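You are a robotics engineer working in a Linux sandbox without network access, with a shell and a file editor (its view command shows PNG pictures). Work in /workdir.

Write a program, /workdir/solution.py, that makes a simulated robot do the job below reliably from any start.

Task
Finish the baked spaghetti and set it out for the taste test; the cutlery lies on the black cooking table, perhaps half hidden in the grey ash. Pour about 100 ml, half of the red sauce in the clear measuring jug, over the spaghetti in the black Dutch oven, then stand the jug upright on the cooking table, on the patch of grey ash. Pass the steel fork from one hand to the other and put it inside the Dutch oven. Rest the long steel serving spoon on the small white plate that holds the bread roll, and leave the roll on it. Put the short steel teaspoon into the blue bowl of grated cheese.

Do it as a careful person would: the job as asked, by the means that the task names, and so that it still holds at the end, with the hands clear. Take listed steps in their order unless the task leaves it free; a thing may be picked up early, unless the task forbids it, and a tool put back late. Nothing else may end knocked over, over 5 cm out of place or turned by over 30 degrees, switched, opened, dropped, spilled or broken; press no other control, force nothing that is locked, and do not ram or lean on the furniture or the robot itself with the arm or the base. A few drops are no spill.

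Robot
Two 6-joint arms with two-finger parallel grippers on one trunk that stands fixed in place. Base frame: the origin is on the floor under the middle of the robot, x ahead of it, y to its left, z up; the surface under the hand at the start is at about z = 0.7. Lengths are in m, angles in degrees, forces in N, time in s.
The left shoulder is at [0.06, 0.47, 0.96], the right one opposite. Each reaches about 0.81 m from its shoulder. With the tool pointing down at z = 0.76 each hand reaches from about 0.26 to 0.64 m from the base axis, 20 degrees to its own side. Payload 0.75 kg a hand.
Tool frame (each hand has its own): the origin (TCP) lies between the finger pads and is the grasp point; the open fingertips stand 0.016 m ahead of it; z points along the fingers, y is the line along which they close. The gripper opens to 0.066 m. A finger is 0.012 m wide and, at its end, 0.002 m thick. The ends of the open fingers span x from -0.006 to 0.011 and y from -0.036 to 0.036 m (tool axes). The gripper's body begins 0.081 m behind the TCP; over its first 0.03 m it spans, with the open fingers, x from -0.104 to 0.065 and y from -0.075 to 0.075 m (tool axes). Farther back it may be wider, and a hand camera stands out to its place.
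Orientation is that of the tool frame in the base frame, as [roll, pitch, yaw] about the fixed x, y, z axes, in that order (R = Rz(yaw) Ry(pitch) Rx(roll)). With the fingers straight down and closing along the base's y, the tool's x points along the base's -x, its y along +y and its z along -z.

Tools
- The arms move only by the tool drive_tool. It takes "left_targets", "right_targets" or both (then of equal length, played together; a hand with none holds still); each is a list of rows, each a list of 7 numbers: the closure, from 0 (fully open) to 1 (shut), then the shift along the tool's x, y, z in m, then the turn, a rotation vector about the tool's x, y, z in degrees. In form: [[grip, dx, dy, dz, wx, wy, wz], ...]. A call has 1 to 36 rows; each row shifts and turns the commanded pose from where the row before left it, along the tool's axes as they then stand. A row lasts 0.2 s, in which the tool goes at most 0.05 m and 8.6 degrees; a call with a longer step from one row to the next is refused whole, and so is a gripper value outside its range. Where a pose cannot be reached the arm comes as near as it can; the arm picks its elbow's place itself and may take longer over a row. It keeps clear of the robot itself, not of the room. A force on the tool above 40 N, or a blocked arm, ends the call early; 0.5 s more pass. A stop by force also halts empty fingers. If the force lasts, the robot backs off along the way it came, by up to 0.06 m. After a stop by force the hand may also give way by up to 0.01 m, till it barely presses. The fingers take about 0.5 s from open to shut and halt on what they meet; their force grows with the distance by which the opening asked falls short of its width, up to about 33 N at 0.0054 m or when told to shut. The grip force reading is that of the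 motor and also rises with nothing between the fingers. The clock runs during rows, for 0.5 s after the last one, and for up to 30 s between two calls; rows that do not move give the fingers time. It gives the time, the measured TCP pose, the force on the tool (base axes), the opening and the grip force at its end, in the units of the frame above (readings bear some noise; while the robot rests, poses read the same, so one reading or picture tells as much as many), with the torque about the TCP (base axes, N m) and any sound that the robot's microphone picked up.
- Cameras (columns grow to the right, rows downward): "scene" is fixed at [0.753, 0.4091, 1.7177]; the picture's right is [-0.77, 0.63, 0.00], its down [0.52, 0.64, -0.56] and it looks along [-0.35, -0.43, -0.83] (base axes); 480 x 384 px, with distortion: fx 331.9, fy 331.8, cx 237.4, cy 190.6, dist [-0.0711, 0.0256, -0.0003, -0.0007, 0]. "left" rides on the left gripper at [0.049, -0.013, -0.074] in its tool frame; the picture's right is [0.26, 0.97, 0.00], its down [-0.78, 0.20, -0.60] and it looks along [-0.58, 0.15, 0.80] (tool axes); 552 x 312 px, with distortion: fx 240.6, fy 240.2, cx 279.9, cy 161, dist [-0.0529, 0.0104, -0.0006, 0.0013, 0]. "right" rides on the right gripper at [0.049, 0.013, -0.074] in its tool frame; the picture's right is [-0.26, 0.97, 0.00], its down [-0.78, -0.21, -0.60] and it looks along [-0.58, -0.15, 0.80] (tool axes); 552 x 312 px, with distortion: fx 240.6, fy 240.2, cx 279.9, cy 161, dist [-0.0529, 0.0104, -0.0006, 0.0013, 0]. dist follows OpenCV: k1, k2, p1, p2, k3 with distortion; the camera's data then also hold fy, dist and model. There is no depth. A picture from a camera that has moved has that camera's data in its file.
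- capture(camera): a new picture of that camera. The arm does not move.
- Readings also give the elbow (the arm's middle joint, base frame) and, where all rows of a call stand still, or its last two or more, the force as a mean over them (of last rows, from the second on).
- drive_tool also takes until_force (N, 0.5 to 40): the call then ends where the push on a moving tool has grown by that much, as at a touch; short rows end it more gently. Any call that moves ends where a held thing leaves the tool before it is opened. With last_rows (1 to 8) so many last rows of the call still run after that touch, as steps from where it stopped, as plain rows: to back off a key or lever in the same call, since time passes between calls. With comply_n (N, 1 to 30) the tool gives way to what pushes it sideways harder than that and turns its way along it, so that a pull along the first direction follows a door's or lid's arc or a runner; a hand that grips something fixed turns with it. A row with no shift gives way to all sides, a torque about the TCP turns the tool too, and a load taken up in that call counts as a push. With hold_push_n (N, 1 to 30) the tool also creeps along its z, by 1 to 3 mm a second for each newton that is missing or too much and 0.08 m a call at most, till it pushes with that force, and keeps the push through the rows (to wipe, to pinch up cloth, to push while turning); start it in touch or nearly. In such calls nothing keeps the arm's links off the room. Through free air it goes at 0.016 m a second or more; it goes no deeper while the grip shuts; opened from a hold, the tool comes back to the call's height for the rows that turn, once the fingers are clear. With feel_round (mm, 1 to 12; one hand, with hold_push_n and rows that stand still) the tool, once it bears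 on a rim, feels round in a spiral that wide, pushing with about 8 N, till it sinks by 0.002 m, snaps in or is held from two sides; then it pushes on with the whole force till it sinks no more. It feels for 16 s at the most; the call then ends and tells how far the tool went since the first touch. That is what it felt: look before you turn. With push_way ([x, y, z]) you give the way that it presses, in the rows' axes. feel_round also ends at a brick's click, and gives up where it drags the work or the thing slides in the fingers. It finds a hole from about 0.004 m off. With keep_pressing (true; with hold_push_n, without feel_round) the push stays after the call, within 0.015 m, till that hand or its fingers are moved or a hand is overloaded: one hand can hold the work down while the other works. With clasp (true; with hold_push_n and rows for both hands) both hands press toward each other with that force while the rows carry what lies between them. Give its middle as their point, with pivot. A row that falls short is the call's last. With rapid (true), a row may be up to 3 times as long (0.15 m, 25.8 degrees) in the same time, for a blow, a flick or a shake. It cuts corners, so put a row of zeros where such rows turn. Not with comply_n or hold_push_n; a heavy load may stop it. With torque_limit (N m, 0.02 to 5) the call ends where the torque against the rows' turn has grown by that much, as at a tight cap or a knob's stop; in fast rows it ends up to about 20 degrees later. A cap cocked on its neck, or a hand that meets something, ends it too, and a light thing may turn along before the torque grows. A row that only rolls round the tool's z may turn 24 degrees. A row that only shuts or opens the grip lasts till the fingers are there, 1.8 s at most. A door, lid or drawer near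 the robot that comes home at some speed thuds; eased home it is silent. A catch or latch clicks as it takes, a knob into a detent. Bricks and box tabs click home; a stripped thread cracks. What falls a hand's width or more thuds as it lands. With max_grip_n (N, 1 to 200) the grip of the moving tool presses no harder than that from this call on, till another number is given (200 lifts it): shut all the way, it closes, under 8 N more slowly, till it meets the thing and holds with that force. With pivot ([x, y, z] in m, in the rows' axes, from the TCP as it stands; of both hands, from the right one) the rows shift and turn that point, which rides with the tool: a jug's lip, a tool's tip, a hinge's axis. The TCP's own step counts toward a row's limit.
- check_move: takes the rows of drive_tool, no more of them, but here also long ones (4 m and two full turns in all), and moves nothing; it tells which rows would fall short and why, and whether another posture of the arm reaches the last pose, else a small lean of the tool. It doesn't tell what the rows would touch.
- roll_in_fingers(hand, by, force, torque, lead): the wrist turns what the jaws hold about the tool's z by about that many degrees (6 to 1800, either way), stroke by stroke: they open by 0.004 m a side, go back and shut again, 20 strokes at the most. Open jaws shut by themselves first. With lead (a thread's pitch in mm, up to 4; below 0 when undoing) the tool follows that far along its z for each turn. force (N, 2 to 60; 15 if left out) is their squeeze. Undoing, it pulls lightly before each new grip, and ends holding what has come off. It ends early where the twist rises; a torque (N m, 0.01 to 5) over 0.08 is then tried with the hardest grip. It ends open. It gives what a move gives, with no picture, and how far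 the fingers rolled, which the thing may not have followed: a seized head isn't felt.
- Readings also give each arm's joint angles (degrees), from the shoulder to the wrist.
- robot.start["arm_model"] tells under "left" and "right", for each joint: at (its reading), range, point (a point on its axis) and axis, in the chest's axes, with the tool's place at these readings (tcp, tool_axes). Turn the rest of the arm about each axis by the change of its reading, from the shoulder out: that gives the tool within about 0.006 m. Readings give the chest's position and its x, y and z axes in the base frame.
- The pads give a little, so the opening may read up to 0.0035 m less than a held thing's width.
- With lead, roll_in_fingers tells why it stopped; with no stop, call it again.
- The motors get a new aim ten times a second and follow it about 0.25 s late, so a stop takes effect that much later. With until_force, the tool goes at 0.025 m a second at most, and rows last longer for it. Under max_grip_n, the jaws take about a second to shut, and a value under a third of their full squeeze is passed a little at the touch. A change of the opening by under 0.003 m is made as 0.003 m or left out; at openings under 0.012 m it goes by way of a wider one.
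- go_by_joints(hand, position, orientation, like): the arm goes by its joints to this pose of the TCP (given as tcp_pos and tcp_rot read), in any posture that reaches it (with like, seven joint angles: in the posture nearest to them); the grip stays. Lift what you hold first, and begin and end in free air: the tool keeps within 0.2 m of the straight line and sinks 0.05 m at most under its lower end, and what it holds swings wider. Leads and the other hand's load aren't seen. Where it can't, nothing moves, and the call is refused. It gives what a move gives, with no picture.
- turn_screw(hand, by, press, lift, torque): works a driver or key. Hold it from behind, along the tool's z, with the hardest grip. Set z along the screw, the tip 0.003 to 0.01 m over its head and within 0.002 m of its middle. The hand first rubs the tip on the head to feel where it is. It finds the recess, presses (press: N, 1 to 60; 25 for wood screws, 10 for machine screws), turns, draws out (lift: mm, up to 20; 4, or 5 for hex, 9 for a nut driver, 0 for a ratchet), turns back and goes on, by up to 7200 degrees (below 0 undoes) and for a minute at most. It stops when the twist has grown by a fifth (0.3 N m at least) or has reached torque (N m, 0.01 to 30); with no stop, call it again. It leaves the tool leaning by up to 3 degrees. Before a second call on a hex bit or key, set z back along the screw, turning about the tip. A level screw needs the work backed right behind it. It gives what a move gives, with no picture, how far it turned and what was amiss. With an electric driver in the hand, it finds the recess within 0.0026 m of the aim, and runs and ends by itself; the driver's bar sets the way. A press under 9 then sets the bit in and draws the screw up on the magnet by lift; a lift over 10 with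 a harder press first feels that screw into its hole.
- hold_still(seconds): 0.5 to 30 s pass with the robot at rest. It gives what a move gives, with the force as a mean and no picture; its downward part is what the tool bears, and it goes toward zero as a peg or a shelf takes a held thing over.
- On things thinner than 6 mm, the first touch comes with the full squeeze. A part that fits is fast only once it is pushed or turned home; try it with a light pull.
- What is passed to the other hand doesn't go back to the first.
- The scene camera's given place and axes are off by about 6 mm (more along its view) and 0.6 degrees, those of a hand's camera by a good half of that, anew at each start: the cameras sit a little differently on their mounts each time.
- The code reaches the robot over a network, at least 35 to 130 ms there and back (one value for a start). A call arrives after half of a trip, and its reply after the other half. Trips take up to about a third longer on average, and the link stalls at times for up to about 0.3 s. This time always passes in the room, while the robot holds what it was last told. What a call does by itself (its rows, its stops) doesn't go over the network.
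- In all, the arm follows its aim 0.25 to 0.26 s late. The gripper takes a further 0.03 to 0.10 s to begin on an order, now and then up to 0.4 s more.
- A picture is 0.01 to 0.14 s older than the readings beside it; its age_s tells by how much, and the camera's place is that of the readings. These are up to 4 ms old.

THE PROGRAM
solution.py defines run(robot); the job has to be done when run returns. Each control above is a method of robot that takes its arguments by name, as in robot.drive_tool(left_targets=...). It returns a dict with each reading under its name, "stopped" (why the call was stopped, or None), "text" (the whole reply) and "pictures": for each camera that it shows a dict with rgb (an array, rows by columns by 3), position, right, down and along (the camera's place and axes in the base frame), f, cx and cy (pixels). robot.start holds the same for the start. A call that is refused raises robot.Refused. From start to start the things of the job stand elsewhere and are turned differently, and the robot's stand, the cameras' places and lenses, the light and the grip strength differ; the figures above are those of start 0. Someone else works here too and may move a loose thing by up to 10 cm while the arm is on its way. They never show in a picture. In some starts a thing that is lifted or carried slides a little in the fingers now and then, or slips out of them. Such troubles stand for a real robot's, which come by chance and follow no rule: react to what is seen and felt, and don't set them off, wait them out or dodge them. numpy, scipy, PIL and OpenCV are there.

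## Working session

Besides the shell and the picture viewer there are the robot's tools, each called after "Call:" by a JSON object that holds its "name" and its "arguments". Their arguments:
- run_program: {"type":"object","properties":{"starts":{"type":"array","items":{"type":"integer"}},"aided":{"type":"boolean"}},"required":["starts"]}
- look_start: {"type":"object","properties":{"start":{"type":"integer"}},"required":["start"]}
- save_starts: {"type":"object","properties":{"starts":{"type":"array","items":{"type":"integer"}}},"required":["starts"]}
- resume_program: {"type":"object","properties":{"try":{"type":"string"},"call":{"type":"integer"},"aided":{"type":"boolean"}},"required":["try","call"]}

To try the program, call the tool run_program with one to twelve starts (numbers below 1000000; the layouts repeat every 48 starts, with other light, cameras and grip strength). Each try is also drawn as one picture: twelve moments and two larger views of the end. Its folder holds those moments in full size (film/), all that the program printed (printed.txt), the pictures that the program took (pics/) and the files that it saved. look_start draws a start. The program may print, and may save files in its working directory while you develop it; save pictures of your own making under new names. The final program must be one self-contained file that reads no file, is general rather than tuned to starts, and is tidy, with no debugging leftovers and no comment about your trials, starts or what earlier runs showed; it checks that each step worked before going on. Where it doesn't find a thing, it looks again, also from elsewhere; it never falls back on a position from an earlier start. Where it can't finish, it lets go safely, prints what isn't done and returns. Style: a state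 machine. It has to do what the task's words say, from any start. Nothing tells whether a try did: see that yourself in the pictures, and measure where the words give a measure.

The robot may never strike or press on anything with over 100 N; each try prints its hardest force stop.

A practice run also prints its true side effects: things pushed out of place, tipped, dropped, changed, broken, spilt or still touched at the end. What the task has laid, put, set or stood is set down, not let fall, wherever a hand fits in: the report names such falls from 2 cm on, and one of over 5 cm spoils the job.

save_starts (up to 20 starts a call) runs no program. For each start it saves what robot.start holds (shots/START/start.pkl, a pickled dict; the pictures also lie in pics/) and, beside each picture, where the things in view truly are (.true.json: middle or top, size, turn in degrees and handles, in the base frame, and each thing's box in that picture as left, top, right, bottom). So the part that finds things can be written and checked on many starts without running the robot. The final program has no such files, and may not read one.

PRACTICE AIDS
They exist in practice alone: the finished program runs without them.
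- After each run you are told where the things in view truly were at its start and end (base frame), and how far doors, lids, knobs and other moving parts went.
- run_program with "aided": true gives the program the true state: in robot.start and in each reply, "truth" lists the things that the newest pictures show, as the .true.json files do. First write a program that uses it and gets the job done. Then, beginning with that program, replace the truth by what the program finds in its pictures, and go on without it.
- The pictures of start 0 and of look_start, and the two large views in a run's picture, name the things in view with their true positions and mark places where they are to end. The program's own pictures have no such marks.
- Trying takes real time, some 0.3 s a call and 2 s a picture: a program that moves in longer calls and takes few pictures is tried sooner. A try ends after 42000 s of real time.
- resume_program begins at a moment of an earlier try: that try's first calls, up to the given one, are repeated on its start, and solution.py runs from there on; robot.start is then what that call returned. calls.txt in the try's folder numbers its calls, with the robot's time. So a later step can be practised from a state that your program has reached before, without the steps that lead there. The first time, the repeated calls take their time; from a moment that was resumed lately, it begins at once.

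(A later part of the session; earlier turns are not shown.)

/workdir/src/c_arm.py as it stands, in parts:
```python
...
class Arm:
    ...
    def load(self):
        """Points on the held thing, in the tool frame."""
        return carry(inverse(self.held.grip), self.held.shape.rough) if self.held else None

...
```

```bash
cd /workdir && cat src/ee_plans.py src/f_finding.py
```

```text
# ------------------------------------------------------------------ plans

Move = namedtuple("Move", "cost arm grip goal")


class Planner(Room):
    """Chooses where things are put, by which arm and with which grip."""

    HOVER = 0.008
    POURING_HEIGHT = 0.885
    SETTING_ASIDE = 3.0

    def putting_costs(self, arm, poses, grips, ignore):
        return self.difficulty(arm, raised(poses, self.HOVER), grips.release, ignore)

    def best_move(self, thing, arms, grips, goals, costs, ignore=()):
        """The cheapest way to bring a thing to one of the goals, or None."""
        best = Move(np.inf, None, None, None)
        for arm in arms:
            if thing.grip is None:
                poses, first = grips.poses, grips.costs + self.difficulty(arm, thing.pose @ grips.poses, grips.opening, (thing,))
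            elif arm.held is thing:
                poses, first = thing.grip[None], np.zeros(1)
            else:
                continue
            total = (first[:, None] + costs).ravel()
            order = cheapest(total, 30000)
            order = order[arm.leeway(arm.joints(goals[order % len(goals)] @ poses[order // len(goals)])) > -6]
            for part in np.array_split(order, len(order) // 300 + 1):
                if not len(part) or total[part[0]] > best.cost - 0.3:
                    break
                grip, goal = poses[part // len(goals)], goals[part % len(goals)]
                full = total[part] + self.putting_costs(arm, goal @ grip, grips, (thing, *ignore))
                if full.min() < best.cost:
                    best = Move(full.min(), arm, grip[full.argmin()], goal[full.argmin()])
        return best if best.arm else None

    def room_costs(self, thing, poses, ignore=()):
        """The cost of leaving a thing in each of the poses, for its nearness to other things."""
        points = carry(poses, thing.shape.rough)
        gap = self.gaps(self.obstacles((thing, *ignore)), points, 0.0).min(-1)
        for other in self.things.values():
            if other.standing and other.shape.radius and other not in (thing, *ignore):
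                gap = np.minimum(gap, np.linalg.norm((points - other.centre)[..., :2], axis=-1).min(-1) - other.shape.radius + 0.01)
        return np.where(gap > 0.011, np.maximum(0.03 - gap, 0) / 0.01, np.inf)

    def places(self, thing, spots, ignore=()):
        """Poses in which a thing has room at the given spots of the table, their costs and their spots' numbers."""
        spot, yaw = combinations(np.arange(len(spots)), np.arange(0, 360, 30 if thing.shape.radius else 15))
        poses = lying(spots[spot, 0], spots[spot, 1], yaw)
        foot = carry(inverse(self.table.pose) @ poses, thing.shape.rough[thing.shape.rough[:, 2] < 0.025])
        inside = np.minimum(foot[..., 0], -foot[..., 1]).min(-1) > (0.015 if thing.shape.radius else 0.004)
        costs = self.room_costs(thing, poses[inside], ignore)
        return tuple(values[np.isfinite(costs)] for values in (poses[inside], costs, spot[inside]))

    # cutlery

    def homes(self, thing):
        """The poses in which a piece of cutlery may be left at its place, and their costs."""
        name, rests = HOMES[thing.name]
        holder, roll = self.things[name], self.things["roll"]
        poses = holder.pose @ rests
        costs = self.room_costs(thing, poses, (holder, roll))
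        if name == "plate":
            costs += np.maximum(0.015 - cKDTree(roll.points()).query(carry(poses, thing.shape.surface))[0].min(-1), 0) / 0.004
        return poses[np.isfinite(costs)], costs[np.isfinite(costs)]

    def endings(self, thing, arm, grips):
        """The costs of leaving a piece of cutlery by each grip (rows) in each of its poses at home (columns)."""
        goals, costs = self.homes(thing)
        return grips.costs[:, None] + costs + self.putting_costs(arm, goals @ grips.poses[:, None], grips, (thing,))

    def useful_grips(self, thing, arm, grips):
        """The grips by which an arm can bring a piece of cutlery home."""
        return grips.priced(self.endings(thing, arm, grips).min(1, initial=np.inf))

    def takers(self, thing):
        """The arms that may pick up a piece of cutlery, each with its grips."""
        if thing.name == "fork":
            return {self.left: GRIPS["fork"]}
        return {arm: self.useful_grips(thing, arm, GRIPS[thing.name]) for arm in self.arms}

    def handover(self):
        """The move of the right hand that takes the fork from the left, or None. Its goal is the fork's pose then."""
        fork = self.left.held
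        grips = self.useful_grips(fork, self.right, PASSING_GRIPS)
        giving, taking = hand_balls(GRIPS["fork"].release), hand_balls(grips.opening)
        gaps = np.array([(cdist(carry(grip, taking[:, :3]), carry(fork.grip, giving[:, :3])) - taking[:, 3:] - giving[:, 3]).min()
                         for grip in grips.poses])
        grips = grips.priced(np.where(gaps > 0.008, grips.costs + np.maximum(0.025 - gaps, 0) / 0.004, np.inf))

        x, y, z, yaw, lean = combinations((0.30, 0.36, 0.42), (-0.08, 0, 0.08), np.arange(0.80, 1.0, 0.04),
                                          (-25, 0, 25, 155, 180, 205), (35, 45, 55))
        poses = shift(x, y, z) @ turn("z", yaw) @ turn("x", -lean * np.sign(heading(yaw)[:, 0]))
        free = self.clearance(self.left, poses @ fork.grip, self.obstacles(), load=self.left.load) > 0.035
        poses, costs = poses[free], ((z - 0.8) / 0.06 + np.abs(lean - 45) / 20 + np.abs(y) / 0.1)[free]
        costs += self.difficulty(self.left, poses @ fork.grip, GRIPS["fork"].release, ())
        best = None
        for grip, cost in zip(grips.poses, grips.costs):
            downward = (poses @ grip)[:, 2, 2] < 0
            total = cost + costs[downward] + self.difficulty(self.right, poses[downward] @ grip, grips.opening, ())
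            if total.min(initial=np.inf) < (best.cost if best else np.inf):
                best = Move(total.min(), self.right, grip, poses[downward][total.argmin()])
        return best

    # the jug

    def pouring_poses(self, direction, tilts):
        """Poses of the jug that keep its lip over the middle of the oven, and all of it above the rim."""
        poses = turn("z", direction + 180) @ turn("y", -np.asarray(tilts, float)) @ shift(-Gauge.LIP)
        lowest = carry(poses, SHAPES["jug"].rough)[..., 2].min(-1)
        return shift(*self.things["oven"].centre[:2], self.POURING_HEIGHT - lowest) @ poses

    def pouring_direction(self, grip):
        """The cost and the bearing of the best direction to pour in with a grip."""
        arm, jug = self.right, self.things["jug"]
        tree, load = self.obstacles((jug,)), carry(inverse(grip), jug.shape.rough)
        best = (np.inf, None)
        for direction in range(0, 360, 10):
            path = self.pouring_poses(direction, np.arange(0, 93, 4)) @ grip
            q = arm.joints(arm.as_read(path))
            if arm.leeway(q).min() > 1 and np.abs(np.diff(q, axis=0)).max() < 18:
                gap = self.clearance(arm, path, tree, POURING_GRIPS.release, load).min()
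                cost = np.maximum(15 - arm.leeway(q).min(), 0) / 4 + np.maximum(0.03 - gap, 0) / 0.004 + np.abs(q[-1] - q[0]).sum() / 200
                best = min(best, (cost, direction)) if gap > 0.018 else best
        return best

    def pouring_grips(self):
        return POURING_GRIPS.priced(POURING_GRIPS.costs + [self.pouring_direction(grip)[0] for grip in POURING_GRIPS.poses])

    def hindered(self, thing, pose, arm, grip, jugs):
        """Whether the jug, standing in each of the poses `jugs`, would be in the way of a piece of cutlery
        or of the hand that grips it."""
        centres, radii = arm.balls(withdrawn(pose @ grip, np.array([0, 0.04, 0.075])), GRIPS[thing.name].opening)
        piece = carry(pose, thing.shape.rough)
        balls = np.vstack([centres.reshape(-1, 3), piece]) - TABLE_Z * UP
        radii = np.r_[np.tile(radii, 3), np.zeros(len(piece))] + 0.012
        low = balls[:, 2] - radii < SHAPES["jug"].height
        body = cdist(jugs[:, :2, 3], balls[low, :2]) < radii[low] + np.interp(balls[low, 2], (0, 0.11, 0.145), (0.049, 0.058, 0.072))
        handle = cdist(jugs[:, :2, 3] + 0.093 * jugs[:, :2, 0], balls[low, :2]) < radii[low] + 0.014
        return (body | handle).any(1)

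    def home_barred(self, thing, jugs):
        """Whether the jug, standing in each of the poses, would bar all ways of leaving a piece of cutlery at home."""
        barred, grips, (goals, _) = np.ones(len(jugs), bool), GRIPS[thing.name], self.homes(thing)
        for arm in self.arms:
            for k in cheapest(self.endings(thing, arm, grips).ravel(), 300):
                if barred.any():
                    barred[barred] = self.hindered(thing, goals[k % len(goals)], arm, grips.poses[k // len(goals)], jugs[barred])
        return barred

    def tolls(self, thing, takers, poses, jugs):
        """The cost of picking a piece of cutlery up from each of the poses (rows),
        with the jug standing in each of the poses `jugs` (columns)."""
        result = np.full((len(poses), len(jugs)), np.inf)
        for arm, grips in takers.items():
            for k in cheapest(grips.costs, 20):
                costs = grips.costs[k] + self.difficulty(arm, poses @ grips.poses[k], grips.opening, (thing, self.things["jug"]))
                for row, pose, cost in zip(result, poses, costs):
                    better = np.flatnonzero(row > cost + 1)
                    if len(better):
                        row[better[~self.hindered(thing, pose, arm, grips.poses[k], jugs[better])]] = cost
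        return result

    def moves_aside(self, thing):
        """Moves of a piece of cutlery to free places: the cheapest ones and a sample of the rest."""
        goals, costs = self.free_places(thing)
        order = np.argsort(costs)
        order = np.r_[order[:80], order[80::len(order) // 120 + 1]]
        grips, moves = GRIPS[thing.name], {}
        for arm in self.arms:
            picking = grips.costs + self.difficulty(arm, thing.pose @ grips.poses, grips.opening, (thing,))
            for k in cheapest(picking, 16):
                rows = [row for row in order if row not in moves or moves[row].cost > picking[k] + costs[row] + 1]
                totals = picking[k] + costs[rows] + self.putting_costs(arm, goals[rows] @ grips.poses[k], grips, (thing,))
                for row, total in zip(rows, totals):
                    if total < (moves[row].cost if row in moves else np.inf):
                        moves[row] = Move(total, arm, grips.poses[k], goals[row])
        return list(moves.values())

    def way_to_ash(self, spots, cover):
        """The next thing to move, and its move, so that the jug comes to stand on the ash where it leaves
        all cutlery within reach: the jug itself or a piece that has to be set aside."""
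        jug = self.things["jug"]
        pieces = [self.things[name] for name in CUTLERY if not self.things[name].done]
        poses, costs, spot = self.places(jug, spots, pieces)
        with jug.supposed_at(None):
            takers = [self.takers(piece) for piece in pieces]
            barred = sum(self.home_barred(piece, poses) for piece in pieces if piece.name != "fork")
        costs = np.where(barred, np.inf, costs + (1 - cover[spot]) / 0.035)
        tolls = [self.tolls(piece, grips, piece.pose[None], poses) for piece, grips in zip(pieces, takers)]
        best = self.best_move(jug, self.arms, GRIPS["jug"], poses, costs + sum(toll[0] for toll in tolls), pieces)
        if best and best.cost < sum(toll.min() for toll in tolls) + self.SETTING_ASIDE + 2:
            return jug, best
        asides = [self.moves_aside(piece) for piece in pieces]
        for k, moves in enumerate(asides):
            after = self.tolls(pieces[k], takers[k], np.array([move.goal for move in moves]).reshape(-1, 4, 4), poses)
            tolls[k] = np.vstack([tolls[k], after + np.array([move.cost + self.SETTING_ASIDE for move in moves])[:, None]])
        best = self.best_move(jug, self.arms, GRIPS["jug"], poses, costs + sum(toll.min(0) for toll in tolls), pieces)
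        for piece, moves, toll in zip(pieces, asides, tolls) if best else ():
            choice = toll[:, np.argmin(sum(apart(poses, best.goal)))].argmin()
            if choice:
                return piece, moves[choice - 1]
        return jug, best

    # places in between

    def best_pick(self, thing, takers):
        """The cheapest way for one of the takers to pick a thing up, or None."""
        moves = [Move(cost, arm, grip, None) for arm, grips in takers.items() for grip, cost in
                 zip(grips.poses, grips.costs + self.difficulty(arm, thing.pose @ grips.poses, grips.opening, (thing,)))]
        return min((move for move in moves if np.isfinite(move.cost)), key=lambda move: move.cost, default=None)

    def free_places(self, thing):
        """Poses in which a thing can be put down for a while, and their costs."""
        corner, step = self.table.centre[:2], 0.04 if thing.name == "teaspoon" else 0.022
        spots = level_grid((corner[0] + 0.03, -0.16), corner + (TABLE_DEPTH - 0.03, -0.025), step, TABLE_Z).reshape(-1, 3)
        poses, costs, _ = self.places(thing, spots)
        distance, angle = apart(poses, thing.pose)
        return poses, costs + distance / 0.2 + angle / 180

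    def stopovers(self, thing, takers):
        """Free places from which one of the takers can pick a thing up, and their costs."""
        poses, costs = self.free_places(thing)
        picking = np.full(len(poses), np.inf)
        for arm, grips in takers.items():
            for k in np.argsort(grips.costs, kind="stable")[::len(grips.costs) // 12 + 1]:
                open_to = picking > grips.costs[k] + 0.5
                cost = grips.costs[k] + self.difficulty(arm, poses[open_to] @ grips.poses[k], grips.opening, (thing,))
                picking[open_to] = np.minimum(picking[open_to], cost)
        return poses, costs + picking
# ------------------------------------------------------------------ finding things

def edge_support(view, shape, poses, blur):
    """For each pose and outline point, how well the picture's edges run along the outline."""
    points = carry(poses, shape.outline)
    here = view.project(points)
    onward = view.project(carry(poses, shape.outline + 0.002 * shape.tangents))
    return (pick(view.edges(blur), here) * doubled(onward - here)).sum(-1)


def colour_support(view, shape, poses):
    return sum(weight * view.sample(view.colour(colour), carry(poses, points)).mean(-1)
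               for colour, points, weight in shape.patches)


def in_sight(view, shape, pose):
    """The share of a thing's outline that lies in the open part of a picture."""
    return view.sample(view.open_view, carry(pose, shape.outline)).mean()


def support(views, shape, poses, step=0.0):
    """How well the pictures bear out each of the poses, which lie `step` apart."""
    total = np.zeros(poses.shape[:-2])
    for view in views:
        pixels = step * view.K[0, 0] / np.linalg.norm(view.eye - poses.reshape(-1, 4, 4)[0, :3, 3])
        blur = 0.6 if pixels < 1.3 else 1.2 if pixels < 2.6 else 2.4
        total += edge_support(view, shape, poses, blur).mean(-1) + 0.15 * colour_support(view, shape, poses)
    return total


def refine(views, shape, pose, reach=0.008):
    """The best pose within about `reach` of the given one, in the plane on which the thing rests."""
    views = [view for view in views if in_sight(view, shape, pose) > 0.15]
    step = reach / 2
    while step > 0.0002:
        span = np.arange(-2, 3) * step
        x, y, yaw = combinations(span, span, np.degrees(span / shape.lever) if shape.lever else [0])
        poses = pose @ shift(x, y, 0) @ turn("z", yaw)
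        pose = poses[np.argmax(support(views, shape, poses, step) - 1e-3 * np.hypot(x, y))]
        step /= 2.2
    return pose


def evidence(views, shape, pose, least_sight=0.3):
    """The mean support of a pose in the pictures that show it, as a share of what is usual,
    and how many whole sightings these pictures make."""
    sight = sum(in_sight(view, shape, pose) for view in views)
    return float(support(views, shape, pose[None])[0] / max(sight, least_sight) / shape.usual), sight


def peaks(scores, poses, count, spacing):
    """The best poses that lie apart from each other."""
    scores, found = scores.copy(), []
    for _ in range(count):
        found.append(poses[np.argmax(scores)])
        scores[np.linalg.norm(poses[:, :2, 3] - found[-1][:2, 3], axis=1) < spacing] = -np.inf
    return found


def find_by_colour(views, shape, low, high):
    """The pose of a thing whose origin lies between the given corners."""
    poses = shift(level_grid(low, high, 0.008, TABLE_Z).reshape(-1, 3))
    sight = sum(view.sample(view.open_view, carry(poses, shape.outline[::8])).mean(-1) for view in views)
    scores = sum(colour_support(view, shape, poses) for view in views) / (sight + 1)
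    found = [refine(views, shape, pose, 0.012) for pose in peaks(scores, poses, 3, 0.03)]
    return max(found, key=lambda pose: evidence(views, shape, pose, 1.0)[0])


def find_handle(views, shape, pose):
    """The jug's pose with its handle, and whether it clearly beats other turns of the jug."""
    yaws = np.arange(0, 360, 3.0)
    poses = pose @ turn("z", yaws)
    scores = support(views, shape, poses, 0.002)
    best = np.argmax(scores)
    others = scores[np.abs(wrap(yaws - yaws[best])) > 25]
    return refine(views, shape, poses[best], 0.003), scores[best] - others.max() > 3 * others.std()


class EdgeStack:
    """The edges of several pictures, laid on levels just above the table and averaged."""

    STEP = 0.0015
    LEVELS = np.array([0.003, 0.008, 0.013, 0.018])

    def __init__(self, views, low, high):
        self.grid = level_grid(low, high, self.STEP, TABLE_Z)
        self.fields = []
        for level in self.LEVELS:
            total, sight = 0, 0
            for view in views:
                points = self.grid + level * UP
                pixels = view.project(points)
                steep = np.clip(2 * unit(view.eye - points)[..., 2] - 0.7, 0, 1).astype(np.float32)
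                total = total + edge_field(pick(view.rgb, pixels), steep * pick(view.uncluttered, pixels), 0.8)
                sight = sight + steep * pick(view.open_view, pixels)
            self.fields.append(total / (sight + 0.7)[..., None])

    def candidates(self, shape, count):
        """The poses in which a shape's outline gathers the most edges."""
        pad = int(np.abs(shape.outline).max() / self.STEP) + 6
        fields = [np.pad(np.clip(field, -0.8, 0.8).transpose(2, 0, 1), ((0, 0), (pad, pad), (pad, pad))) for field in self.fields]
        rows, columns = self.grid.shape[:2]
        levels = np.abs(shape.outline[:, 2:] - self.LEVELS).argmin(1)
        poses, scores = [], []
        for yaw in np.arange(0, 360, 0.0035 * 57.3 / shape.lever):
            spin = turn("z", yaw)
            cells = np.round(carry(spin, shape.outline)[:, :2] / self.STEP).astype(int) + pad
            wanted = doubled(carry(spin, shape.tangents)[:, 1::-1])
            total = np.zeros((rows, columns), np.float32)
            for (i, j), level, (c, s) in list(zip(cells, levels, wanted))[::2]:
                for part, weight in zip(fields[level], (c, s)):
                    cv2.scaleAdd(part[i:i + rows, j:j + columns], weight, total, total)
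            tops = np.flatnonzero(total == cv2.dilate(total, np.ones((15, 15))))
            tops = tops[np.argsort(-total.flat[tops])[:4]]
            poses += [shift(self.grid.reshape(-1, 3)[k]) @ spin for k in tops]
            scores += list(total.flat[tops])
        poses, scores, found = np.array(poses), np.array(scores), []
        for _ in range(count):
            found.append(poses[np.argmax(scores)])
            distance, angle = apart(poses, found[-1])
            scores[(distance < 0.015) & (angle < 20)] = -np.inf
        return np.array(found)


def find_by_edges(views, shape, stack):
    """The pose of a piece of cutlery, and whether it clearly beats all others."""
    poses = np.array([refine(views, shape, pose, 0.003) for pose in stack.candidates(shape, 5)])
    strengths = np.array([evidence(views, shape, pose, 1.0)[0] for pose in poses])
    best = poses[strengths.argmax()]
    distance, angle = apart(poses, best)
    return best, strengths.max() > 1.25 * strengths[(distance > 0.012) | (angle > 8)].max(initial=0)


def hulls(thing, pose):
    """Clouds of points whose convex hulls together cover what is opaque of a thing."""
    points = carry(pose, thing.shape.surface)
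    x, _, z = thing.shape.surface.T
    if thing.name == "jug":
        return [points[(z < 0.045) & (x < 0.06)]]
    if thing.name in CUTLERY:
        return [points[x < 0.3 * thing.shape.lever], points[x > 0.25 * thing.shape.lever]]
    return [points]


def ash_spots(views, table):
    """Spots on the ash, and the share of the jug's foot that would stand on ash at each."""
    step = 0.005
    grid = level_grid(table[:2, 3] + (0, -0.45), table[:2, 3] + (TABLE_DEPTH, 0), step, TABLE_Z)
    sights = [view.sample(view.uncluttered, grid) for view in views]
    seen = sum(sights) > 0.9
    light = sum(view.sample(view.rgb, grid)[..., 0] * sight for view, sight in zip(views, sights)) / np.maximum(sum(sights), 0.9)
    threshold, _ = cv2.threshold(light[seen].astype(np.uint8), 0, 1, cv2.THRESH_OTSU)
    foot = cv2.getStructuringElement(cv2.MORPH_ELLIPSE, (int(2 * SAUCE_RADIUS / step),) * 2).astype(float)
    ash, known = (ndimage.convolve(layer.astype(float), foot, mode="constant") for layer in (seen & (light > threshold), seen))
    cover = (ash / np.maximum(known, 0.5 * foot.sum()))[::3, ::3]
    return grid[::3, ::3][cover > 0.5], cover[cover > 0.5]
```

```bash
cd /workdir && cat src/g_watch.py src/h_sauce.py src/i_handling.py; cat dev/exp6.py dev/rec.py dev/lib.py dev/build.sh
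```

```text
# ------------------------------------------------------------------ looking

class Lookout:
    """Moves the arms about, takes pictures and keeps the room's record up to date."""

    NEAR_CORNER, FAR_CORNER = (0.21, -0.58), (0.68, 0.46)

    def __init__(self, robot):
        self.robot = robot
        self.left, self.right = self.arms = [Arm(robot, name) for name in ("left", "right")]
        self.room = Planner(self.arms)
        self.things = self.room.things
        self.map = TableMap(self.arms)
        self.views = []
        self.scene_error = np.zeros(6)
        self.ash = None

    def go(self, arm, goal):
        path = self.room.route(arm, goal)
        if path is None:
            raise Setback(f"the {arm.name} arm has no free way")
        arm.follow(path, 0.6 if arm.held else 1.0)

    def park(self, arm):
        """Takes an arm out of the way, high over its own side."""
        rest = shift(0.28, arm.shoulder[1], 1.12) @ turn("y", 180)
        if arm.held:
            rest = rest @ turn("z", np.clip(arm.joints(arm.read)[5], -120, 120))
        if apart(arm.pose, rest)[0] > 0.04:
            self.go(arm, rest)

    def snap(self, arm):
        """Takes a picture with a hand's camera and finds from where it was taken."""
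        view = View(self.robot.capture(camera=arm.name)["pictures"][arm.name], arm)
        if arm.held:
            view = view.without(hulls(arm.held, arm.pose @ inverse(arm.held.grip)))
        self.map.add(view)
        return view

    def overview(self):
        view = View(self.robot.capture(camera="scene")["pictures"]["scene"])
        view.place(self.scene_error)
        return view

    def look(self, arm, points, distance, slants, earlier=()):
        """Takes a picture of the points from a direction in which the earlier views have not seen them."""
        self.park(self.room.other(arm))
        for pose in self.room.outlooks(arm, points, distance, slants, earlier)[:20]:
            path = self.room.route(arm, pose)
            if path is not None:
                arm.follow(path)
                return self.snap(arm)
        raise Setback(f"the {arm.name} hand finds no place to look from")

    def seeing_arms(self):
        return [arm for arm in self.arms if arm.held is not self.things["jug"]]

    def look_at(self, shape, pose, earlier=(), arm=None):
        """Takes a close picture of a thing."""
        arm = arm or min(self.seeing_arms(), key=lambda arm: np.linalg.norm(arm.shoulder - pose[:3, 3] + (0, 0.05, 0)))
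        points = carry(pose, shape.outline)
        distance = 0.1 + 1.1 * np.linalg.norm(points - points.mean(0), axis=1).max()
        return self.look(arm, points[::len(points) // 24 + 1], max(distance, 0.2), (0, 15, 30, 45), earlier)

    def survey(self):
        """Looks over the table and finds the things on it."""
        self.room.floor = self.room.OVER_ALL
        earlier, self.views = self.views[-8:], []
        for arm, low, high, level, count in ((self.left, (0.24, 0.02), (0.66, 0.44), 0.705, 6),
                                             (self.right, (0.24, -0.14), (0.62, 0.16), 0.74, 3),
                                             (self.right, (0.26, -0.52), (0.62, -0.16), 0.83, 2)):
            points = level_grid(low, high, 0.04, level).reshape(-1, 3)
            for k in range(count * (arm in self.seeing_arms())):
                self.views.append(self.look(arm, points, 0.36 if k < 3 else 0.3, (0, 12, 24, 36), self.views + earlier))
        if not self.room.table.standing:
            self.find(self.room.table)
        wanted = [thing for thing in self.things.values() if thing.grip is None and not (thing.done and thing.name in CUTLERY)]
        for thing in wanted:
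            thing.pose = None
        for thing in wanted:
            self.find(thing)
        self.room.floor = self.room.OVER_TABLE
        if self.ash is None:
            self.ash = ash_spots(self.cleared(self.views), self.room.table.pose)
            self.park(self.right)
            oven = self.things["oven"]
            self.scene_error[:3] = oven.centre - refine([self.overview()], oven.shape, oven.pose, 0.03)[:3, 3]

    def cleared(self, views, thing=None):
        """The views with only the bare table and the given thing left in them."""
        clouds = [cloud for other in self.things.values() if other.standing and other is not thing for cloud in hulls(other, other.pose)]
        return [view.without(clouds, self.room.table.pose) for view in views]

    def search(self, thing):
        """A thing's most likely pose, and whether the pictures leave no doubt of it."""
        shape, views, distinct = thing.shape, self.views, True
        if thing.name == "table":
            pose = find_by_colour(views, shape, (0.17, 0.30), (0.36, 0.52))
        elif thing.name == "oven":
            views = views if self.right in self.seeing_arms() else [self.overview()] * 2
            pose = find_by_colour(views, shape, self.NEAR_CORNER, self.FAR_CORNER)
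        elif thing.name in CUTLERY:
            views, corner = self.cleared(views, thing), self.room.table.centre
            stack = EdgeStack(views, (corner[0], -0.16), (corner[0] + TABLE_DEPTH, corner[1]))
            pose, distinct = find_by_edges(views, shape, stack)
        else:
            oven = self.things["oven"]
            views = [view.without(hulls(oven, oven.pose)) for view in views]
            pose = find_by_colour(views, shape, self.NEAR_CORNER, self.FAR_CORNER)
            if thing.name == "jug":
                pose, distinct = find_handle(views, shape, pose)
        strength, sight = evidence(views, shape, pose)
        return pose, strength * (sight > 1.2), distinct

    def find(self, thing):
        """Finds a thing in the pictures, and looks more closely as long as they leave a doubt."""
        for looks in range(5):
            pose, strength, distinct = self.search(thing)
            if strength > 0.7 - 0.08 * looks and (distinct or looks > 2):
                thing.pose, thing.strength = pose, min(strength, 1.0)
                return
            self.views.append(self.look_at(thing.shape, pose, self.views))
        raise Setback(f"the {thing.name} was not found")

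    def confirm(self, thing, views, reach=0.008):
        """Sharpens a thing's pose with fresh pictures. The last of them must not show that it has gone."""
        if thing.name in CUTLERY and not thing.done:
            views = self.cleared(views, thing)
        pose = refine(views, thing.shape, thing.pose, reach)
        strength, sight = evidence(views[-1:], thing.shape, pose)
        if sight > 0.2 and strength < 0.35 * thing.strength:
            raise Setback(f"the {thing.name} is not where it was")
        thing.pose = pose


# ------------------------------------------------------------------ measuring the sauce

class Gauge:
    """Measures the sauce in the held jug by fitting its outline in the pictures of the hand's camera.

    The unknowns are the jug's pose in the hand, the error of the hand's read tilt and the volume (ml).
    """

    RIM = 0.145
    LIP = np.array([-0.0715, 0.0, 0.145])
    SPREAD = np.r_[[0.004] * 3, np.radians([2.5, 2.5, 2.5, 1.0, 1.0]), 200.0]

    def __init__(self, grip, volume):
        self.in_hand = inverse(grip) @ shift(0, 0, 0.1)
        self.state = np.r_[np.zeros(8), volume]

    @property
    def volume(self):
        return self.state[-1]

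    @classmethod
    def volume_under(cls, up, level):
        """The volume inside the jug below a plane, which is given in the jug's frame."""
        z = np.linspace(SAUCE_BOTTOM, cls.RIM, 281)
        chord = np.clip((level - up[2] * z) / (max(np.hypot(up[0], up[1]), 0.01) * SAUCE_RADIUS), -1, 1)
        areas = SAUCE_RADIUS ** 2 * (np.arccos(-chord) + chord * np.sqrt(1 - chord ** 2))
        return (areas[1:] + areas[:-1]).sum() / 2 * (z[1] - z[0]) * 1e6

    @classmethod
    def tilt_for(cls, volume):
        """The tilt at which the jug keeps just this volume."""
        def kept(tilt):
            up = turn("y", tilt)[:3, 2]
            return cls.volume_under(up, up @ [-SAUCE_RADIUS, 0, cls.RIM])
        return optimize.brentq(lambda tilt: kept(tilt) - volume, 0, 89)

    def body(self, up, volume):
        """Points on the edges of the sauce, in the jug's frame."""
        level = optimize.brentq(lambda level: self.volume_under(up, level) - np.clip(volume, 5, 900), -0.1, 0.2)
        depth = level - up[2] * SAUCE_BOTTOM
        wet = np.degrees(np.arccos(np.clip(-depth / max(np.hypot(up[0], up[1]) * SAUCE_RADIUS, 1e-6), -1, 1)))
        foot = SAUCE_RADIUS * heading(bearing(-up) + np.linspace(-wet, wet, 61)) + SAUCE_BOTTOM * UP
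        rise = np.clip((level - foot @ up) / max(up[2], 1e-3), 0, self.RIM - SAUCE_BOTTOM)
        return np.vstack([foot, foot + rise[:, None] * UP])

    def jug_in_hand(self, state=None):
        return nudged(self.in_hand, (self.state if state is None else state)[:6]) @ shift(0, 0, -0.1)

    def outline(self, view, state):
        """The corners of the sauce's outline as slopes of the camera's rays, and the sides' outward normals."""
        jug = view.true_tool @ self.jug_in_hand(state)
        points = view.local(carry(jug, self.body(unit(jug[2, :3] + np.r_[state[6:8], 0]), state[-1])))
        slopes = points[:, :2] / points[:, 2:]
        corners = slopes[cv2.convexHull(slopes.astype(np.float32), returnPoints=False)[:, 0]]
        return corners, unit(np.roll(corners, -1, 0) - corners) @ [[0, -1], [1, 0]]

    def border(self, view, state, reach):
        """Where the red ends in the picture, sought within `reach` pixels across the expected outline."""
        corners, _ = self.outline(view, state)
        points, tangents = resampled(np.vstack([corners, corners[:1]]), 4 / view.K[0, 0])
        offsets = np.arange(-reach - 2, reach + 2.1, 0.5) / view.K[0, 0]
        lines = points[:, None] + offsets[:, None] * (tangents @ [[0, -1], [1, 0]])[:, None]
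        pixels = view.to_pixels(np.dstack([lines, np.ones(lines.shape[:2])]))
        red = pick(cv2.GaussianBlur(view.rgb.astype(np.float32) @ np.float32([1, -2, 1]), (0, 0), 0.8), pixels)
        clear = pick(view.open_view, pixels) > 0.99
        drop = (red[:, :-6] - red[:, 6:]) * (clear[:, :-6] & clear[:, 6:])
        best = drop.argmax(1)
        weight = np.maximum(drop - 0.6 * drop.max(1, keepdims=True), 0) * (np.abs(np.arange(drop.shape[1]) - best[:, None]) < 6)
        found = (weight[..., None] * lines[:, 3:-3]).sum(1) / (weight.sum(1)[:, None] + 1e-9)
        sure = (drop.max(1) > 0.2 * np.percentile(red[:, :4], 75)) & (clear.mean(1) > 0.8)
        return found[sure]

    def fit(self, views, trust=1.0):
        """Updates the unknowns from pictures of one and the same volume. The higher the trust, the less
        the jug is taken to have moved in the hand. Returns the length of outline (pixels) that fits in each."""
        before = self.state

        def misses(state, borders):
            parts = []
            for view, border in zip(views, borders):
                corners, normals = self.outline(view, state)
                parts.append((border @ normals.T - (corners * normals).sum(1)).max(1) * view.K[0, 0])
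            return parts

        def residuals(state, borders):
            return np.concatenate(misses(state, borders) + [(state - before) / self.SPREAD * np.r_[[trust] * 8, 1]])

        for reach in (20, 12, 6, 3):
            borders = [self.border(view, self.state, reach) for view in views]
            self.state = optimize.least_squares(residuals, self.state, args=(borders,), x_scale=self.SPREAD, loss="cauchy",
                                                f_scale=reach / 4, max_nfev=15).x
        return [4 * int((np.abs(miss) < 1).sum()) for miss in misses(self.state, borders)]


# ------------------------------------------------------------------ handling

class Hands(Lookout):
    """Picks things up, passes them on and sets them down."""

    APPROACH = 0.075

    def take(self, thing, move, grips):
        """Picks a thing up from the table; the hand checks on its way in that the thing is still there."""
        arm, views = move.arm, []
        self.park(self.room.other(arm))
        arm.set_opening(grips.opening)
        self.go(arm, withdrawn(thing.pose @ move.grip, self.APPROACH))
        for distance in (self.APPROACH, 0.03, 0.0):
            arm.settle(withdrawn(thing.pose @ move.grip, distance))
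            views.append(self.snap(arm))
            self.confirm(thing, views[-2:], 0.01 if len(views) == 1 else 0.004)
            arm.settle(withdrawn(thing.pose @ move.grip, distance), 0.002)
        self.grasp(arm, thing, move.grip, grips)
        arm.follow(line(arm.pose, raised(arm.pose, 0.03)), 0.25, free=False)
        self.check_hold(arm)

    def grasp(self, arm, thing, grip, grips):
        """Shuts the fingers on a thing, which comes to lie midway between them."""
        offset = (inverse(thing.pose @ grip) @ arm.pose)[:3, 3]
        arm.set_opening(0.0)
        arm.wait(0.5)
        if not grips.widths[0] <= arm.opening <= grips.widths[1]:
            arm.set_opening(grips.opening)
            raise Setback(f"the {arm.name} hand did not get hold of the {thing.name}")
        arm.held, arm.grips, thing.grip = thing, grips, grip @ shift(offset * [1, 0, 1])

    def check_hold(self, arm):
        """Checks by the fingers' opening that a thing is still between them."""
        thing = arm.held
        if arm.opening < arm.grips.widths[0]:
            arm.held = thing.grip = thing.pose = None
            raise Setback(f"the {thing.name} has slipped out of the {arm.name} hand")

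    def put(self, move, holder=None):
        """Sets the held thing down; `holder` is what it is set on, if that is not the table."""
        arm, thing, goal = move.arm, move.arm.held, move.goal
        self.go(arm, raised(goal @ thing.grip, 0.06))
        view = self.snap(arm)
        if holder:
            rest = inverse(holder.pose) @ goal
            self.confirm(holder, [view])
            goal = holder.pose @ rest
        arm.settle(raised(goal @ thing.grip, 0.015))
        self.check_hold(arm)
        arm.follow(line(arm.pose, raised(goal @ thing.grip, -0.003 * (thing.name == "jug"))), 0.12, free=False)
        thing.pose = goal
        self.let_go(arm)

    def let_go(self, arm):
        arm.set_opening(arm.opening + RELEASE)
        arm.wait(0.5)
        arm.held.grip = arm.held = None
        arm.follow(line(arm.pose, withdrawn(arm.pose, self.APPROACH)), 0.35, free=False)

    def carry_out(self, thing, move, holder=None):
        """Makes a planned move of a thing."""
        if move is None:
            raise Setback(f"there is no way to move the {thing.name}")
        if move.arm.held is not thing:
            self.take(thing, move, GRIPS[thing.name])
        self.put(move, holder)

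    def bring_within_reach(self, thing, takers):
        """Puts a thing down where one of the takers can pick it up."""
        goals, costs = self.room.stopovers(thing, takers)
        self.carry_out(thing, self.room.best_move(thing, self.arms, GRIPS[thing.name], goals, costs))

    def pass_fork(self):
        """The right hand takes the fork from the left."""
        giver, taker, fork = self.left, self.right, self.left.held
        move = self.room.handover()
        if move is None:
            raise Setback("there is no room to pass the fork")
        self.go(giver, move.goal @ fork.grip)
        self.snap(giver)
        giver.settle(move.goal @ fork.grip)
        self.check_hold(giver)
        fork.pose = giver.pose @ inverse(fork.grip)
        taker.set_opening(PASSING_GRIPS.opening)
        self.go(taker, withdrawn(fork.pose @ move.grip, self.APPROACH))
        for distance in (self.APPROACH, 0.035, 0.0):
            taker.settle(withdrawn(fork.pose @ move.grip, distance))
            self.snap(taker)
            taker.settle(withdrawn(fork.pose @ move.grip, distance), 0.002)
        self.grasp(taker, fork, move.grip, PASSING_GRIPS)
        giver.held = None
        giver.set_opening(GRIPS["fork"].opening)
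        giver.follow(line(giver.pose, withdrawn(giver.pose, self.APPROACH)), 0.35, free=False)
        self.check_hold(taker)
import time,traceback
def run(robot):
    robot=Rec(robot)
    try: exp(robot)
    except Exception: print(traceback.format_exc()[-700:])
    finally: robot.save()
def tr(robot,name):
    for cam in ('scene','left','right'):
        t=[t for t in robot.capture(camera=cam)['truth'] if t['name']==name]
        if t: return t[0]
def exp(robot):
    W=Hands(robot);P=W.room;L,R=W.arms
    for a in W.arms: a.take_command()
    W.survey();print('views',len(W.views),'t',robot.log[-1][2].get('clock'),{k[:4]:round(t.strength,2) for k,t in W.things.items()})
    off=W.things['plate'].centre-tr(robot,'bread plate')['centre'];off[2]=0
    def rep(th,tag,arm=None):
        t=tr(robot,th.name);T=arm.pose@inverse(th.grip) if arm else th.pose
        if not t: print(tag,'unseen');return
        c=carry(T,[[0,0,th.shape.height/2]])[0]
        print(f"{th.name[:4]} {tag} d{(np.array(t['centre'])+off-c)@T[:3,:3]*1e3} tilt {t.get('tilt')} vs {np.degrees(np.arccos(T[2,2])):.0f}",arm.opening if arm else '')
    for name in ('fork','serving spoon','teaspoon'):
      try:
        th=W.things[name];H=W.things[HOMES[name][0]]
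        if name=='fork':
            m=P.best_pick(th,P.takers(th));W.take(th,m,GRIPS[name]);rep(th,'lift',L);W.pass_fork();rep(th,'passed',R);W.park(L)
            m=P.best_move(th,W.arms,PASSING_GRIPS,*P.homes(th))
        else:
            m=P.best_move(th,W.arms,GRIPS[name],*P.homes(th))
            if m is None: W.bring_within_reach(th,P.takers(th));m=P.best_move(th,W.arms,GRIPS[name],*P.homes(th))
            W.take(th,m,GRIPS[name]);rep(th,'lift',m.arm)
        W.put(m,H);th.done=True;W.snap(m.arm);W.look_at(th.shape,th.pose,arm=m.arm);rep(th,'put')
      except Setback as e:
        print('SETBACK',e)
        for a in W.arms:
            if a.held: return
            a.follow(line(a.pose,raised(a.pose,.08)),.4)
    for a in W.arms: W.park(a)
import pickle,time
class Rec:
    def __init__(s,robot):
        s.r=robot;s.start=robot.start;s.Refused=robot.Refused;s.log=[('start',{},s.cl(robot.start))]
    def cl(s,r): return {k:(v if k!='pictures' else {c:dict(p) for c,p in v.items()}) for k,v in r.items()}
    def __getattr__(s,n):
        def f(**k):
            r=getattr(s.r,n)(**k); s.log.append((n,k,s.cl(r))); return r
        return f
    def save(s): pickle.dump(s.log,open('log.pkl','wb'))
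np.set_printoptions(precision=1,suppress=True,linewidth=220)
import sys,pickle,json,time,glob,os; sys.path.insert(0,'/workdir/dev')
for f in ['/workdir/src/head.py']+sorted(glob.glob('/workdir/src/[a-y]*_*.py')): exec(compile(open(f).read(),f,'exec'))
from mont import mont
np.set_printoptions(precision=1,suppress=True,linewidth=220)
class FakeRobot:
    def __init__(s,start): s.start=start
def load_log(run):
    run=(glob.glob(f'/workdir/runs/{run}')+glob.glob(f'/workdir/runs/{run}*'))[0]
    return pickle.load(open(f'{run}/log.pkl','rb'))
def load_views(run,locate=True):
    log=load_log(run);rb=FakeRobot(log[0][2])
    arms={n:Arm(rb,n) for n in('left','right')};V=[];M=TableMap(list(arms.values()))
    for k,(n,a,r) in enumerate(log):
        if 'left_tcp_pos' in r:
            for x in arms.values():x.note(r)
        for c,p in r.get('pictures',{}).items():
            if k==0 and c!='scene': continue
            v=View(p,arms.get(c));v.name=c;v.k=k;v.truth=r.get('truth')
            if locate and v.arm: M.add(v)
            V.append(v)
    return log,arms,V,M
def truth(log):
    T={}
    for n,a,r in log[::-1]:
        for t in r.get('truth') or []: T[t['name']]=t
    return T
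def draw(im,v,P,col,k=1,closed=False,n=8):
    P=np.asarray(P,float)
    if closed:P=np.vstack([P,P[:1]])
    Q=np.vstack([np.linspace(a,b,n) for a,b in zip(P[:-1],P[1:])])
    Q=Q[v.local(Q)[:,2]>0.02]
    if len(Q)>1: cv2.polylines(im,[np.round(((v.project(Q)+0.5)*k-0.5)*16).astype(np.int32)],False,col,1,cv2.LINE_AA,4)
def dots(im,v,P,col,k=1):
    P=np.asarray(P,float).reshape(-1,3);P=P[v.local(P)[:,2]>0.02]
    for u in (v.project(P)+.5)*k-.5:
        if 0<=u[0]<im.shape[1]-1 and 0<=u[1]<im.shape[0]-1: im[int(round(u[1])),int(round(u[0]))]=col
def bgr(v,k=1): return cv2.resize(v.rgb[...,::-1],None,fx=k,fy=k,interpolation=cv2.INTER_CUBIC)
def crop(im,v,P,k,size):
    u=((v.project(np.array([P]))[0]+.5)*k).astype(int);h=size//2
    p=cv2.copyMakeBorder(im,size,size,size,size,0);u=np.clip(u,-h,[im.shape[1]+h,im.shape[0]+h])+size
    return p[u[1]-h:u[1]+h,u[0]-h:u[0]+h].copy()
def cached(n):
    D=pickle.load(open(f'/workdir/dev/c_{n}.pkl','rb'));rb=FakeRobot(D['start']);arms={k:Arm(rb,k) for k in('left','right')};V=[]
    for k in arms: arms[k].error_weights=D['w'][k]
    for p,name,read,opening,err,loc in D['views']:
        a=arms.get(name)
        if a: a.read=read;a.opening=opening
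        v=View(p,a);v.name=name;v.place(err);v.located=loc;V.append(v)
    return V,D['truth'],arms
SETS=[0,3,8,12,13,15,17,18,19,23,28,31,33,39,45,47]
#!/bin/bash
cd /workdir
cat src/head.py $(LC_ALL=C ls src/[a-y]*_*.py) "$@" > solution.py
python3 -m py_compile solution.py && wc -l solution.py
```

View /workdir/start0/pics/000_scene.png

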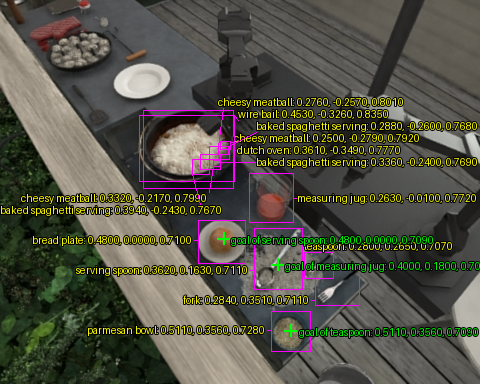

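```bash
cd /workdir && ls runs; ls runs/012_start0 runs/012_start0/film; cat dev/t30.py; cat dev/t33.py; cat dev/mont.py; python3 - <<'E'
import json,glob
t=json.load(open(glob.glob('shots/0/pics/*scene.true.json')[0]))
for x in (t if isinstance(t,list) else t.get('things',t)): print(x)
E
```

```text
004_start1
005_start32
005_start44
006_start3
007_start0
007_start15
007_start18
008_start12
008_start13
008_start17
008_start19
008_start23
008_start28
008_start31
008_start33
008_start39
008_start45
008_start47
008_start8
009_start32
010_start1
010_start3
010_start32
011_start12
011_start32
012_start0
012_start23
012_start3
runs/012_start0:
calls.txt
film
film.png
log.pkl
pics
printed.txt
solution.py

runs/012_start0/film:
00_0s.png
01_13s.png
02_28s.png
03_43s.png
04_57s.png
05_78s.png
06_79s.png
07_90s.png
08_99s.png
09_113s.png
10_127s.png
11_136s.png
from lib import *
import json
def world(n):
    st=pickle.load(open(f'shots/{n}/start.pkl','rb'));T={}
    for f in sorted(glob.glob(f'shots/{n}/pics/*.true.json')):
        j=json.load(open(f));j=j if isinstance(j,list) else next(v for v in j.values() if isinstance(v,list))
        for t in j: T.setdefault(t['name'],t)
    rb=FakeRobot(st);arms=[Arm(rb,k) for k in('left','right')]
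    for a in arms: a.read=shift(.28,a.shoulder[1],1.12)@turn('y',180)
    P=Planner(arms);P.floor=P.OVER_TABLE
    if 'cooking table coal spot' in T: sp=np.array(T['cooking table coal spot']['top'])
    else: sp=np.array(T['bread plate']['centre'])+[-.08,.18,0]
    P.table.pose=lying(sp[0]-.2,sp[1]+.23,0)
    NM={'oven':'dutch oven','plate':'bread plate','roll':'bread plate','bowl':'parmesan bowl'}
    for k in P.things:
        t=T.get(NM.get(k,k))
        if k=='jug':
            j=T['measuring jug'];c=np.array(j['centre']);h=unit((np.array(j['handles'][0])-c)*[1,1,0]);ax=c-.015*h;P.things[k].pose=lying(ax[0],ax[1],bearing(h))
        elif t: P.things[k].pose=lying(t['centre'][0],t['centre'][1],t['yaw'] if k in CUTLERY else 0)
        elif k=='plate' or k=='roll': P.things[k].pose=lying(sp[0]+.08,sp[1]-.18,0)
        else: print(n,'no',k);P.things[k].done=True
    g=level_grid(sp[:2]-.15,sp[:2]+.15,.015,.7).reshape(-1,3);d=np.linalg.norm(g[:,:2]-sp[:2]-[-.01,.02],axis=1);cov=np.clip(.5+(.105-d)/.09,0,1)
    return P,g[cov>.5],cov[cov>.5]
def plan(n):
    t0=time.time();P,spots,cov=world(n);L,R=P.arms;J=P.things['jug'];s=f'{n:2d} '
    def stop(th,takers,tag):
        nonlocal s
        goals,costs=P.stopovers(th,takers);m=P.best_move(th,P.arms,GRIPS[th.name],goals,costs)
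        if m is None: s+=f' {tag}:NONE';return False
        s+=f' {tag}:{m.arm.name[0]}{m.cost:.0f}';th.pose=m.goal;th.grip=None;m.arm.held=None;return True
    G=P.pouring_grips();s+=str(np.round(G.costs).astype(int));m=P.best_pick(J,{R:G})
    if m is None: stop(J,{R:G},'prejug');m=P.best_pick(J,{R:G})
    if m is None: return s+' NOPOUR'
    s+=f" pour{m.cost:.0f}f{int(np.abs(m.grip-POURING_GRIPS.poses[0]).max()>.1)}b{P.pouring_direction(m.grip)[1]}";J.grip=m.grip;R.held=J
    if not stop(J,{L:GRIPS['jug']},'mid'): return s
    for it in range(4):
        th,m=P.way_to_ash(spots,cov)
        if m is None: return s+' NOASH'
        if th is J: break
        s+=f' aside {th.name[:3]}:{m.arm.name[0]}{m.cost:.0f}';th.pose=m.goal
    J.pose=m.goal;s+=f" ash{m.cost:.0f} cov{cov[np.linalg.norm(spots-J.centre,axis=1).argmin()]:.2f}"
    F=P.things['fork']
    if not F.done:
        m=P.best_pick(F,P.takers(F))
        if m is None: return s+' NOFORK'
        F.grip=m.grip;L.held=F;h=P.handover();s+=f' fork{m.cost:.0f}'+(f'h{h.cost:.0f}z{h.goal[2,3]:.2f}' if h else ' NOHAND');L.held=None;F.grip=None;F.pose=None
    for k in ('serving spoon','teaspoon'):
        th=P.things[k]
        if th.done: continue
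        m=P.best_move(th,P.arms,GRIPS[k],*P.homes(th))
        if m is None: stop(th,P.takers(th),'via');m=P.best_move(th,P.arms,GRIPS[k],*P.homes(th))
        if m is None: s+=f' NO {k}';continue
        s+=f' {k[:3]}:{m.arm.name[0]}{m.cost:.0f}';th.pose=m.goal
    return s+f' {time.time()-t0:.0f}s'
if __name__=='__main__':
    for n in map(int,sys.argv[1:]): print(plan(n),flush=True)
from lib import *
ims=[]
for run,ks in (('012_start0',(62,73,78,80)),('012_start23',(61,74,79,82))):
    log,arms,V,M=load_views(run);V={v.k:v for v in V if v.name!='scene'};ks=[k if k in V else k-1 for k in ks]
    T=truth(log);pl=find_by_colour(list(V.values())[:9],SHAPES['plate'],(.3,-.2),(.68,.2));off=(pl[:3,3]-T['bread plate']['centre'])*[1,1,0]
    print(run,'off',off*1e3)
    G=GRIPS['fork'].poses;F0=V[ks[0]].true_tool
    for k in ks:
        v=V[k];t=[t for t in v.truth if t['name']=='fork'];
        if not t: print(k,'no truth');continue
        t=t[0];c=np.array(t['centre'])+off
        print(k,v.name,v.located,'fork centre in tool',carry(inverse(v.true_tool),[c])[0]*1e3,'model err',difference(v.true_tool,nudged(v.tool,v.basis@arms[v.name].error_weights))[:3]*1e3,t.get('tilt'),t['yaw'],t['size'])
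import sys,cv2,numpy as np,os
def mont(ims,cols,out,scale=1.0,labels=None):
    H=max(i.shape[0] for i in ims);W=max(i.shape[1] for i in ims)
    rows=(len(ims)+cols-1)//cols
    M=np.zeros((int(H*scale)*rows,int(W*scale)*cols,3),np.uint8)
    for k,im in enumerate(ims):
        if im.ndim==2: im=cv2.cvtColor(im,cv2.COLOR_GRAY2BGR)
        im=cv2.resize(im,(int(im.shape[1]*scale),int(im.shape[0]*scale)),interpolation=cv2.INTER_CUBIC if scale>=1 else cv2.INTER_AREA)
        if labels: cv2.putText(im,str(labels[k]),(3,14),0,0.5,(0,255,255),1)
        r,c=divmod(k,cols); y,x=r*int(H*scale),c*int(W*scale)
        M[y:y+im.shape[0],x:x+im.shape[1]]=im
    cv2.imwrite(out,M)
if __name__=='__main__':
    cols=int(sys.argv[1]);sc=float(sys.argv[2]);fs=sys.argv[3:]
    mont([cv2.imread(f) for f in fs],cols,'/workdir/dev/v.png',sc,[os.path.basename(f)[:-4] for f in fs])
{'name': 'measuring jug', 'centre': [0.263, -0.01, 0.772], 'size': [0.173, 0.12, 0.145], 'yaw': -81.0, 'tilt': 0, 'foot_top_z': [0.7, 0.845], 'handles': [[0.276, -0.09, 0.78]], 'box': [249, 173, 293, 222]}
{'name': 'dutch oven', 'centre': [0.361, -0.349, 0.777], 'size': [0.38, 0.326, 0.153], 'yaw': -74.0, 'tilt': 0, 'foot_top_z': [0.7, 0.853], 'handles': [[0.413, -0.519, 0.835], [0.317, -0.177, 0.835]], 'box': [143, 110, 233, 188]}
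{'name': 'cooking table coal spot', 'top': [0.4, 0.18, 0.7], 'size': [0.4, 0.34], 'yaw': -90.0}
{'name': 'fork', 'centre': [0.284, 0.351, 0.711], 'size': [0.195, 0.025, 0.022], 'yaw': -3.0, 'tilt': 0, 'foot_top_z': [0.7, 0.722], 'handles': [[0.257, 0.353, 0.707]], 'box': [315, 268, 359, 305]}
{'name': 'serving spoon', 'centre': [0.362, 0.163, 0.711], 'size': [0.268, 0.057, 0.021], 'yaw': 14.0, 'tilt': 0, 'foot_top_z': [0.7, 0.722], 'handles': [[0.326, 0.154, 0.71]], 'box': [254, 228, 302, 289]}
{'name': 'bread plate', 'centre': [0.48, 0.0, 0.71], 'size': [0.16, 0.158, 0.02], 'yaw': -90.0, 'tilt': 0, 'foot_top_z': [0.7, 0.72], 'box': [198, 220, 245, 263]}
{'name': 'teaspoon', 'centre': [0.28, 0.265, 0.707], 'size': [0.14, 0.029, 0.014], 'yaw': 0.0, 'tilt': 0, 'foot_top_z': [0.7, 0.714], 'handles': [[0.261, 0.265, 0.707]], 'box': [304, 252, 333, 278]}
{'name': 'parmesan bowl', 'centre': [0.511, 0.356, 0.728], 'size': [0.108, 0.105, 0.056], 'yaw': -50.0, 'tilt': 0, 'foot_top_z': [0.7, 0.756], 'box': [271, 311, 310, 351]}
{'name': 'cheesy meatball', 'centre': [0.332, -0.217, 0.799], 'corners': [[0.348, -0.216, 0.794], [0.327, -0.203, 0.807], [0.317, -0.227, 0.798], [0.337, -0.234, 0.797]], 'top_z': 0.815, 'box': [213, 160, 220, 166]}
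{'name': 'plain meatball', 'centre': [0.3, -0.227, 0.791], 'corners': [[0.314, -0.228, 0.792], [0.301, -0.213, 0.79], [0.288, -0.234, 0.793], [0.303, -0.24, 0.789]], 'top_z': 0.802}
{'name': 'cheesy meatball', 'centre': [0.276, -0.257, 0.801], 'corners': [[0.294, -0.25, 0.795], [0.266, -0.242, 0.8], [0.257, -0.268, 0.8], [0.274, -0.276, 0.802]], 'top_z': 0.818, 'box': [218, 146, 228, 154]}
{'name': 'baked spaghetti serving', 'centre': [0.336, -0.24, 0.769], 'corners': [[0.349, -0.277, 0.75], [0.365, -0.213, 0.743], [0.3, -0.217, 0.776], [0.329, -0.275, 0.77]], 'top_z': 0.797, 'box': [200, 154, 220, 169]}
{'name': 'baked spaghetti serving', 'centre': [0.394, -0.243, 0.767], 'corners': [[0.43, -0.227, 0.777], [0.379, -0.204, 0.769], [0.367, -0.269, 0.743], [0.397, -0.276, 0.753]], 'top_z': 0.797, 'box': [192, 159, 209, 174]}
{'name': 'cheesy meatball', 'centre': [0.25, -0.279, 0.792], 'corners': [[0.27, -0.277, 0.792], [0.244, -0.261, 0.794], [0.232, -0.281, 0.793], [0.254, -0.297, 0.792]], 'top_z': 0.807, 'box': [220, 141, 230, 149]}
{'name': 'baked spaghetti serving', 'centre': [0.288, -0.26, 0.768], 'corners': [[0.32, -0.273, 0.742], [0.285, -0.225, 0.777], [0.251, -0.253, 0.775], [0.301, -0.292, 0.743]], 'top_z': 0.796, 'box': [209, 146, 229, 159]}
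{'name': 'wire bail', 'centre': [0.453, -0.326, 0.835], 'handles': [[0.535, -0.307, 0.831]], 'moves': 'turns', 'axis': [0.27, -0.96, 0.0], 'pivot': [0.368, -0.347, 0.844], 'now': -0.0, 'shut_open': [0.0, 90.0], 'box': [139, 115, 234, 181]}
```

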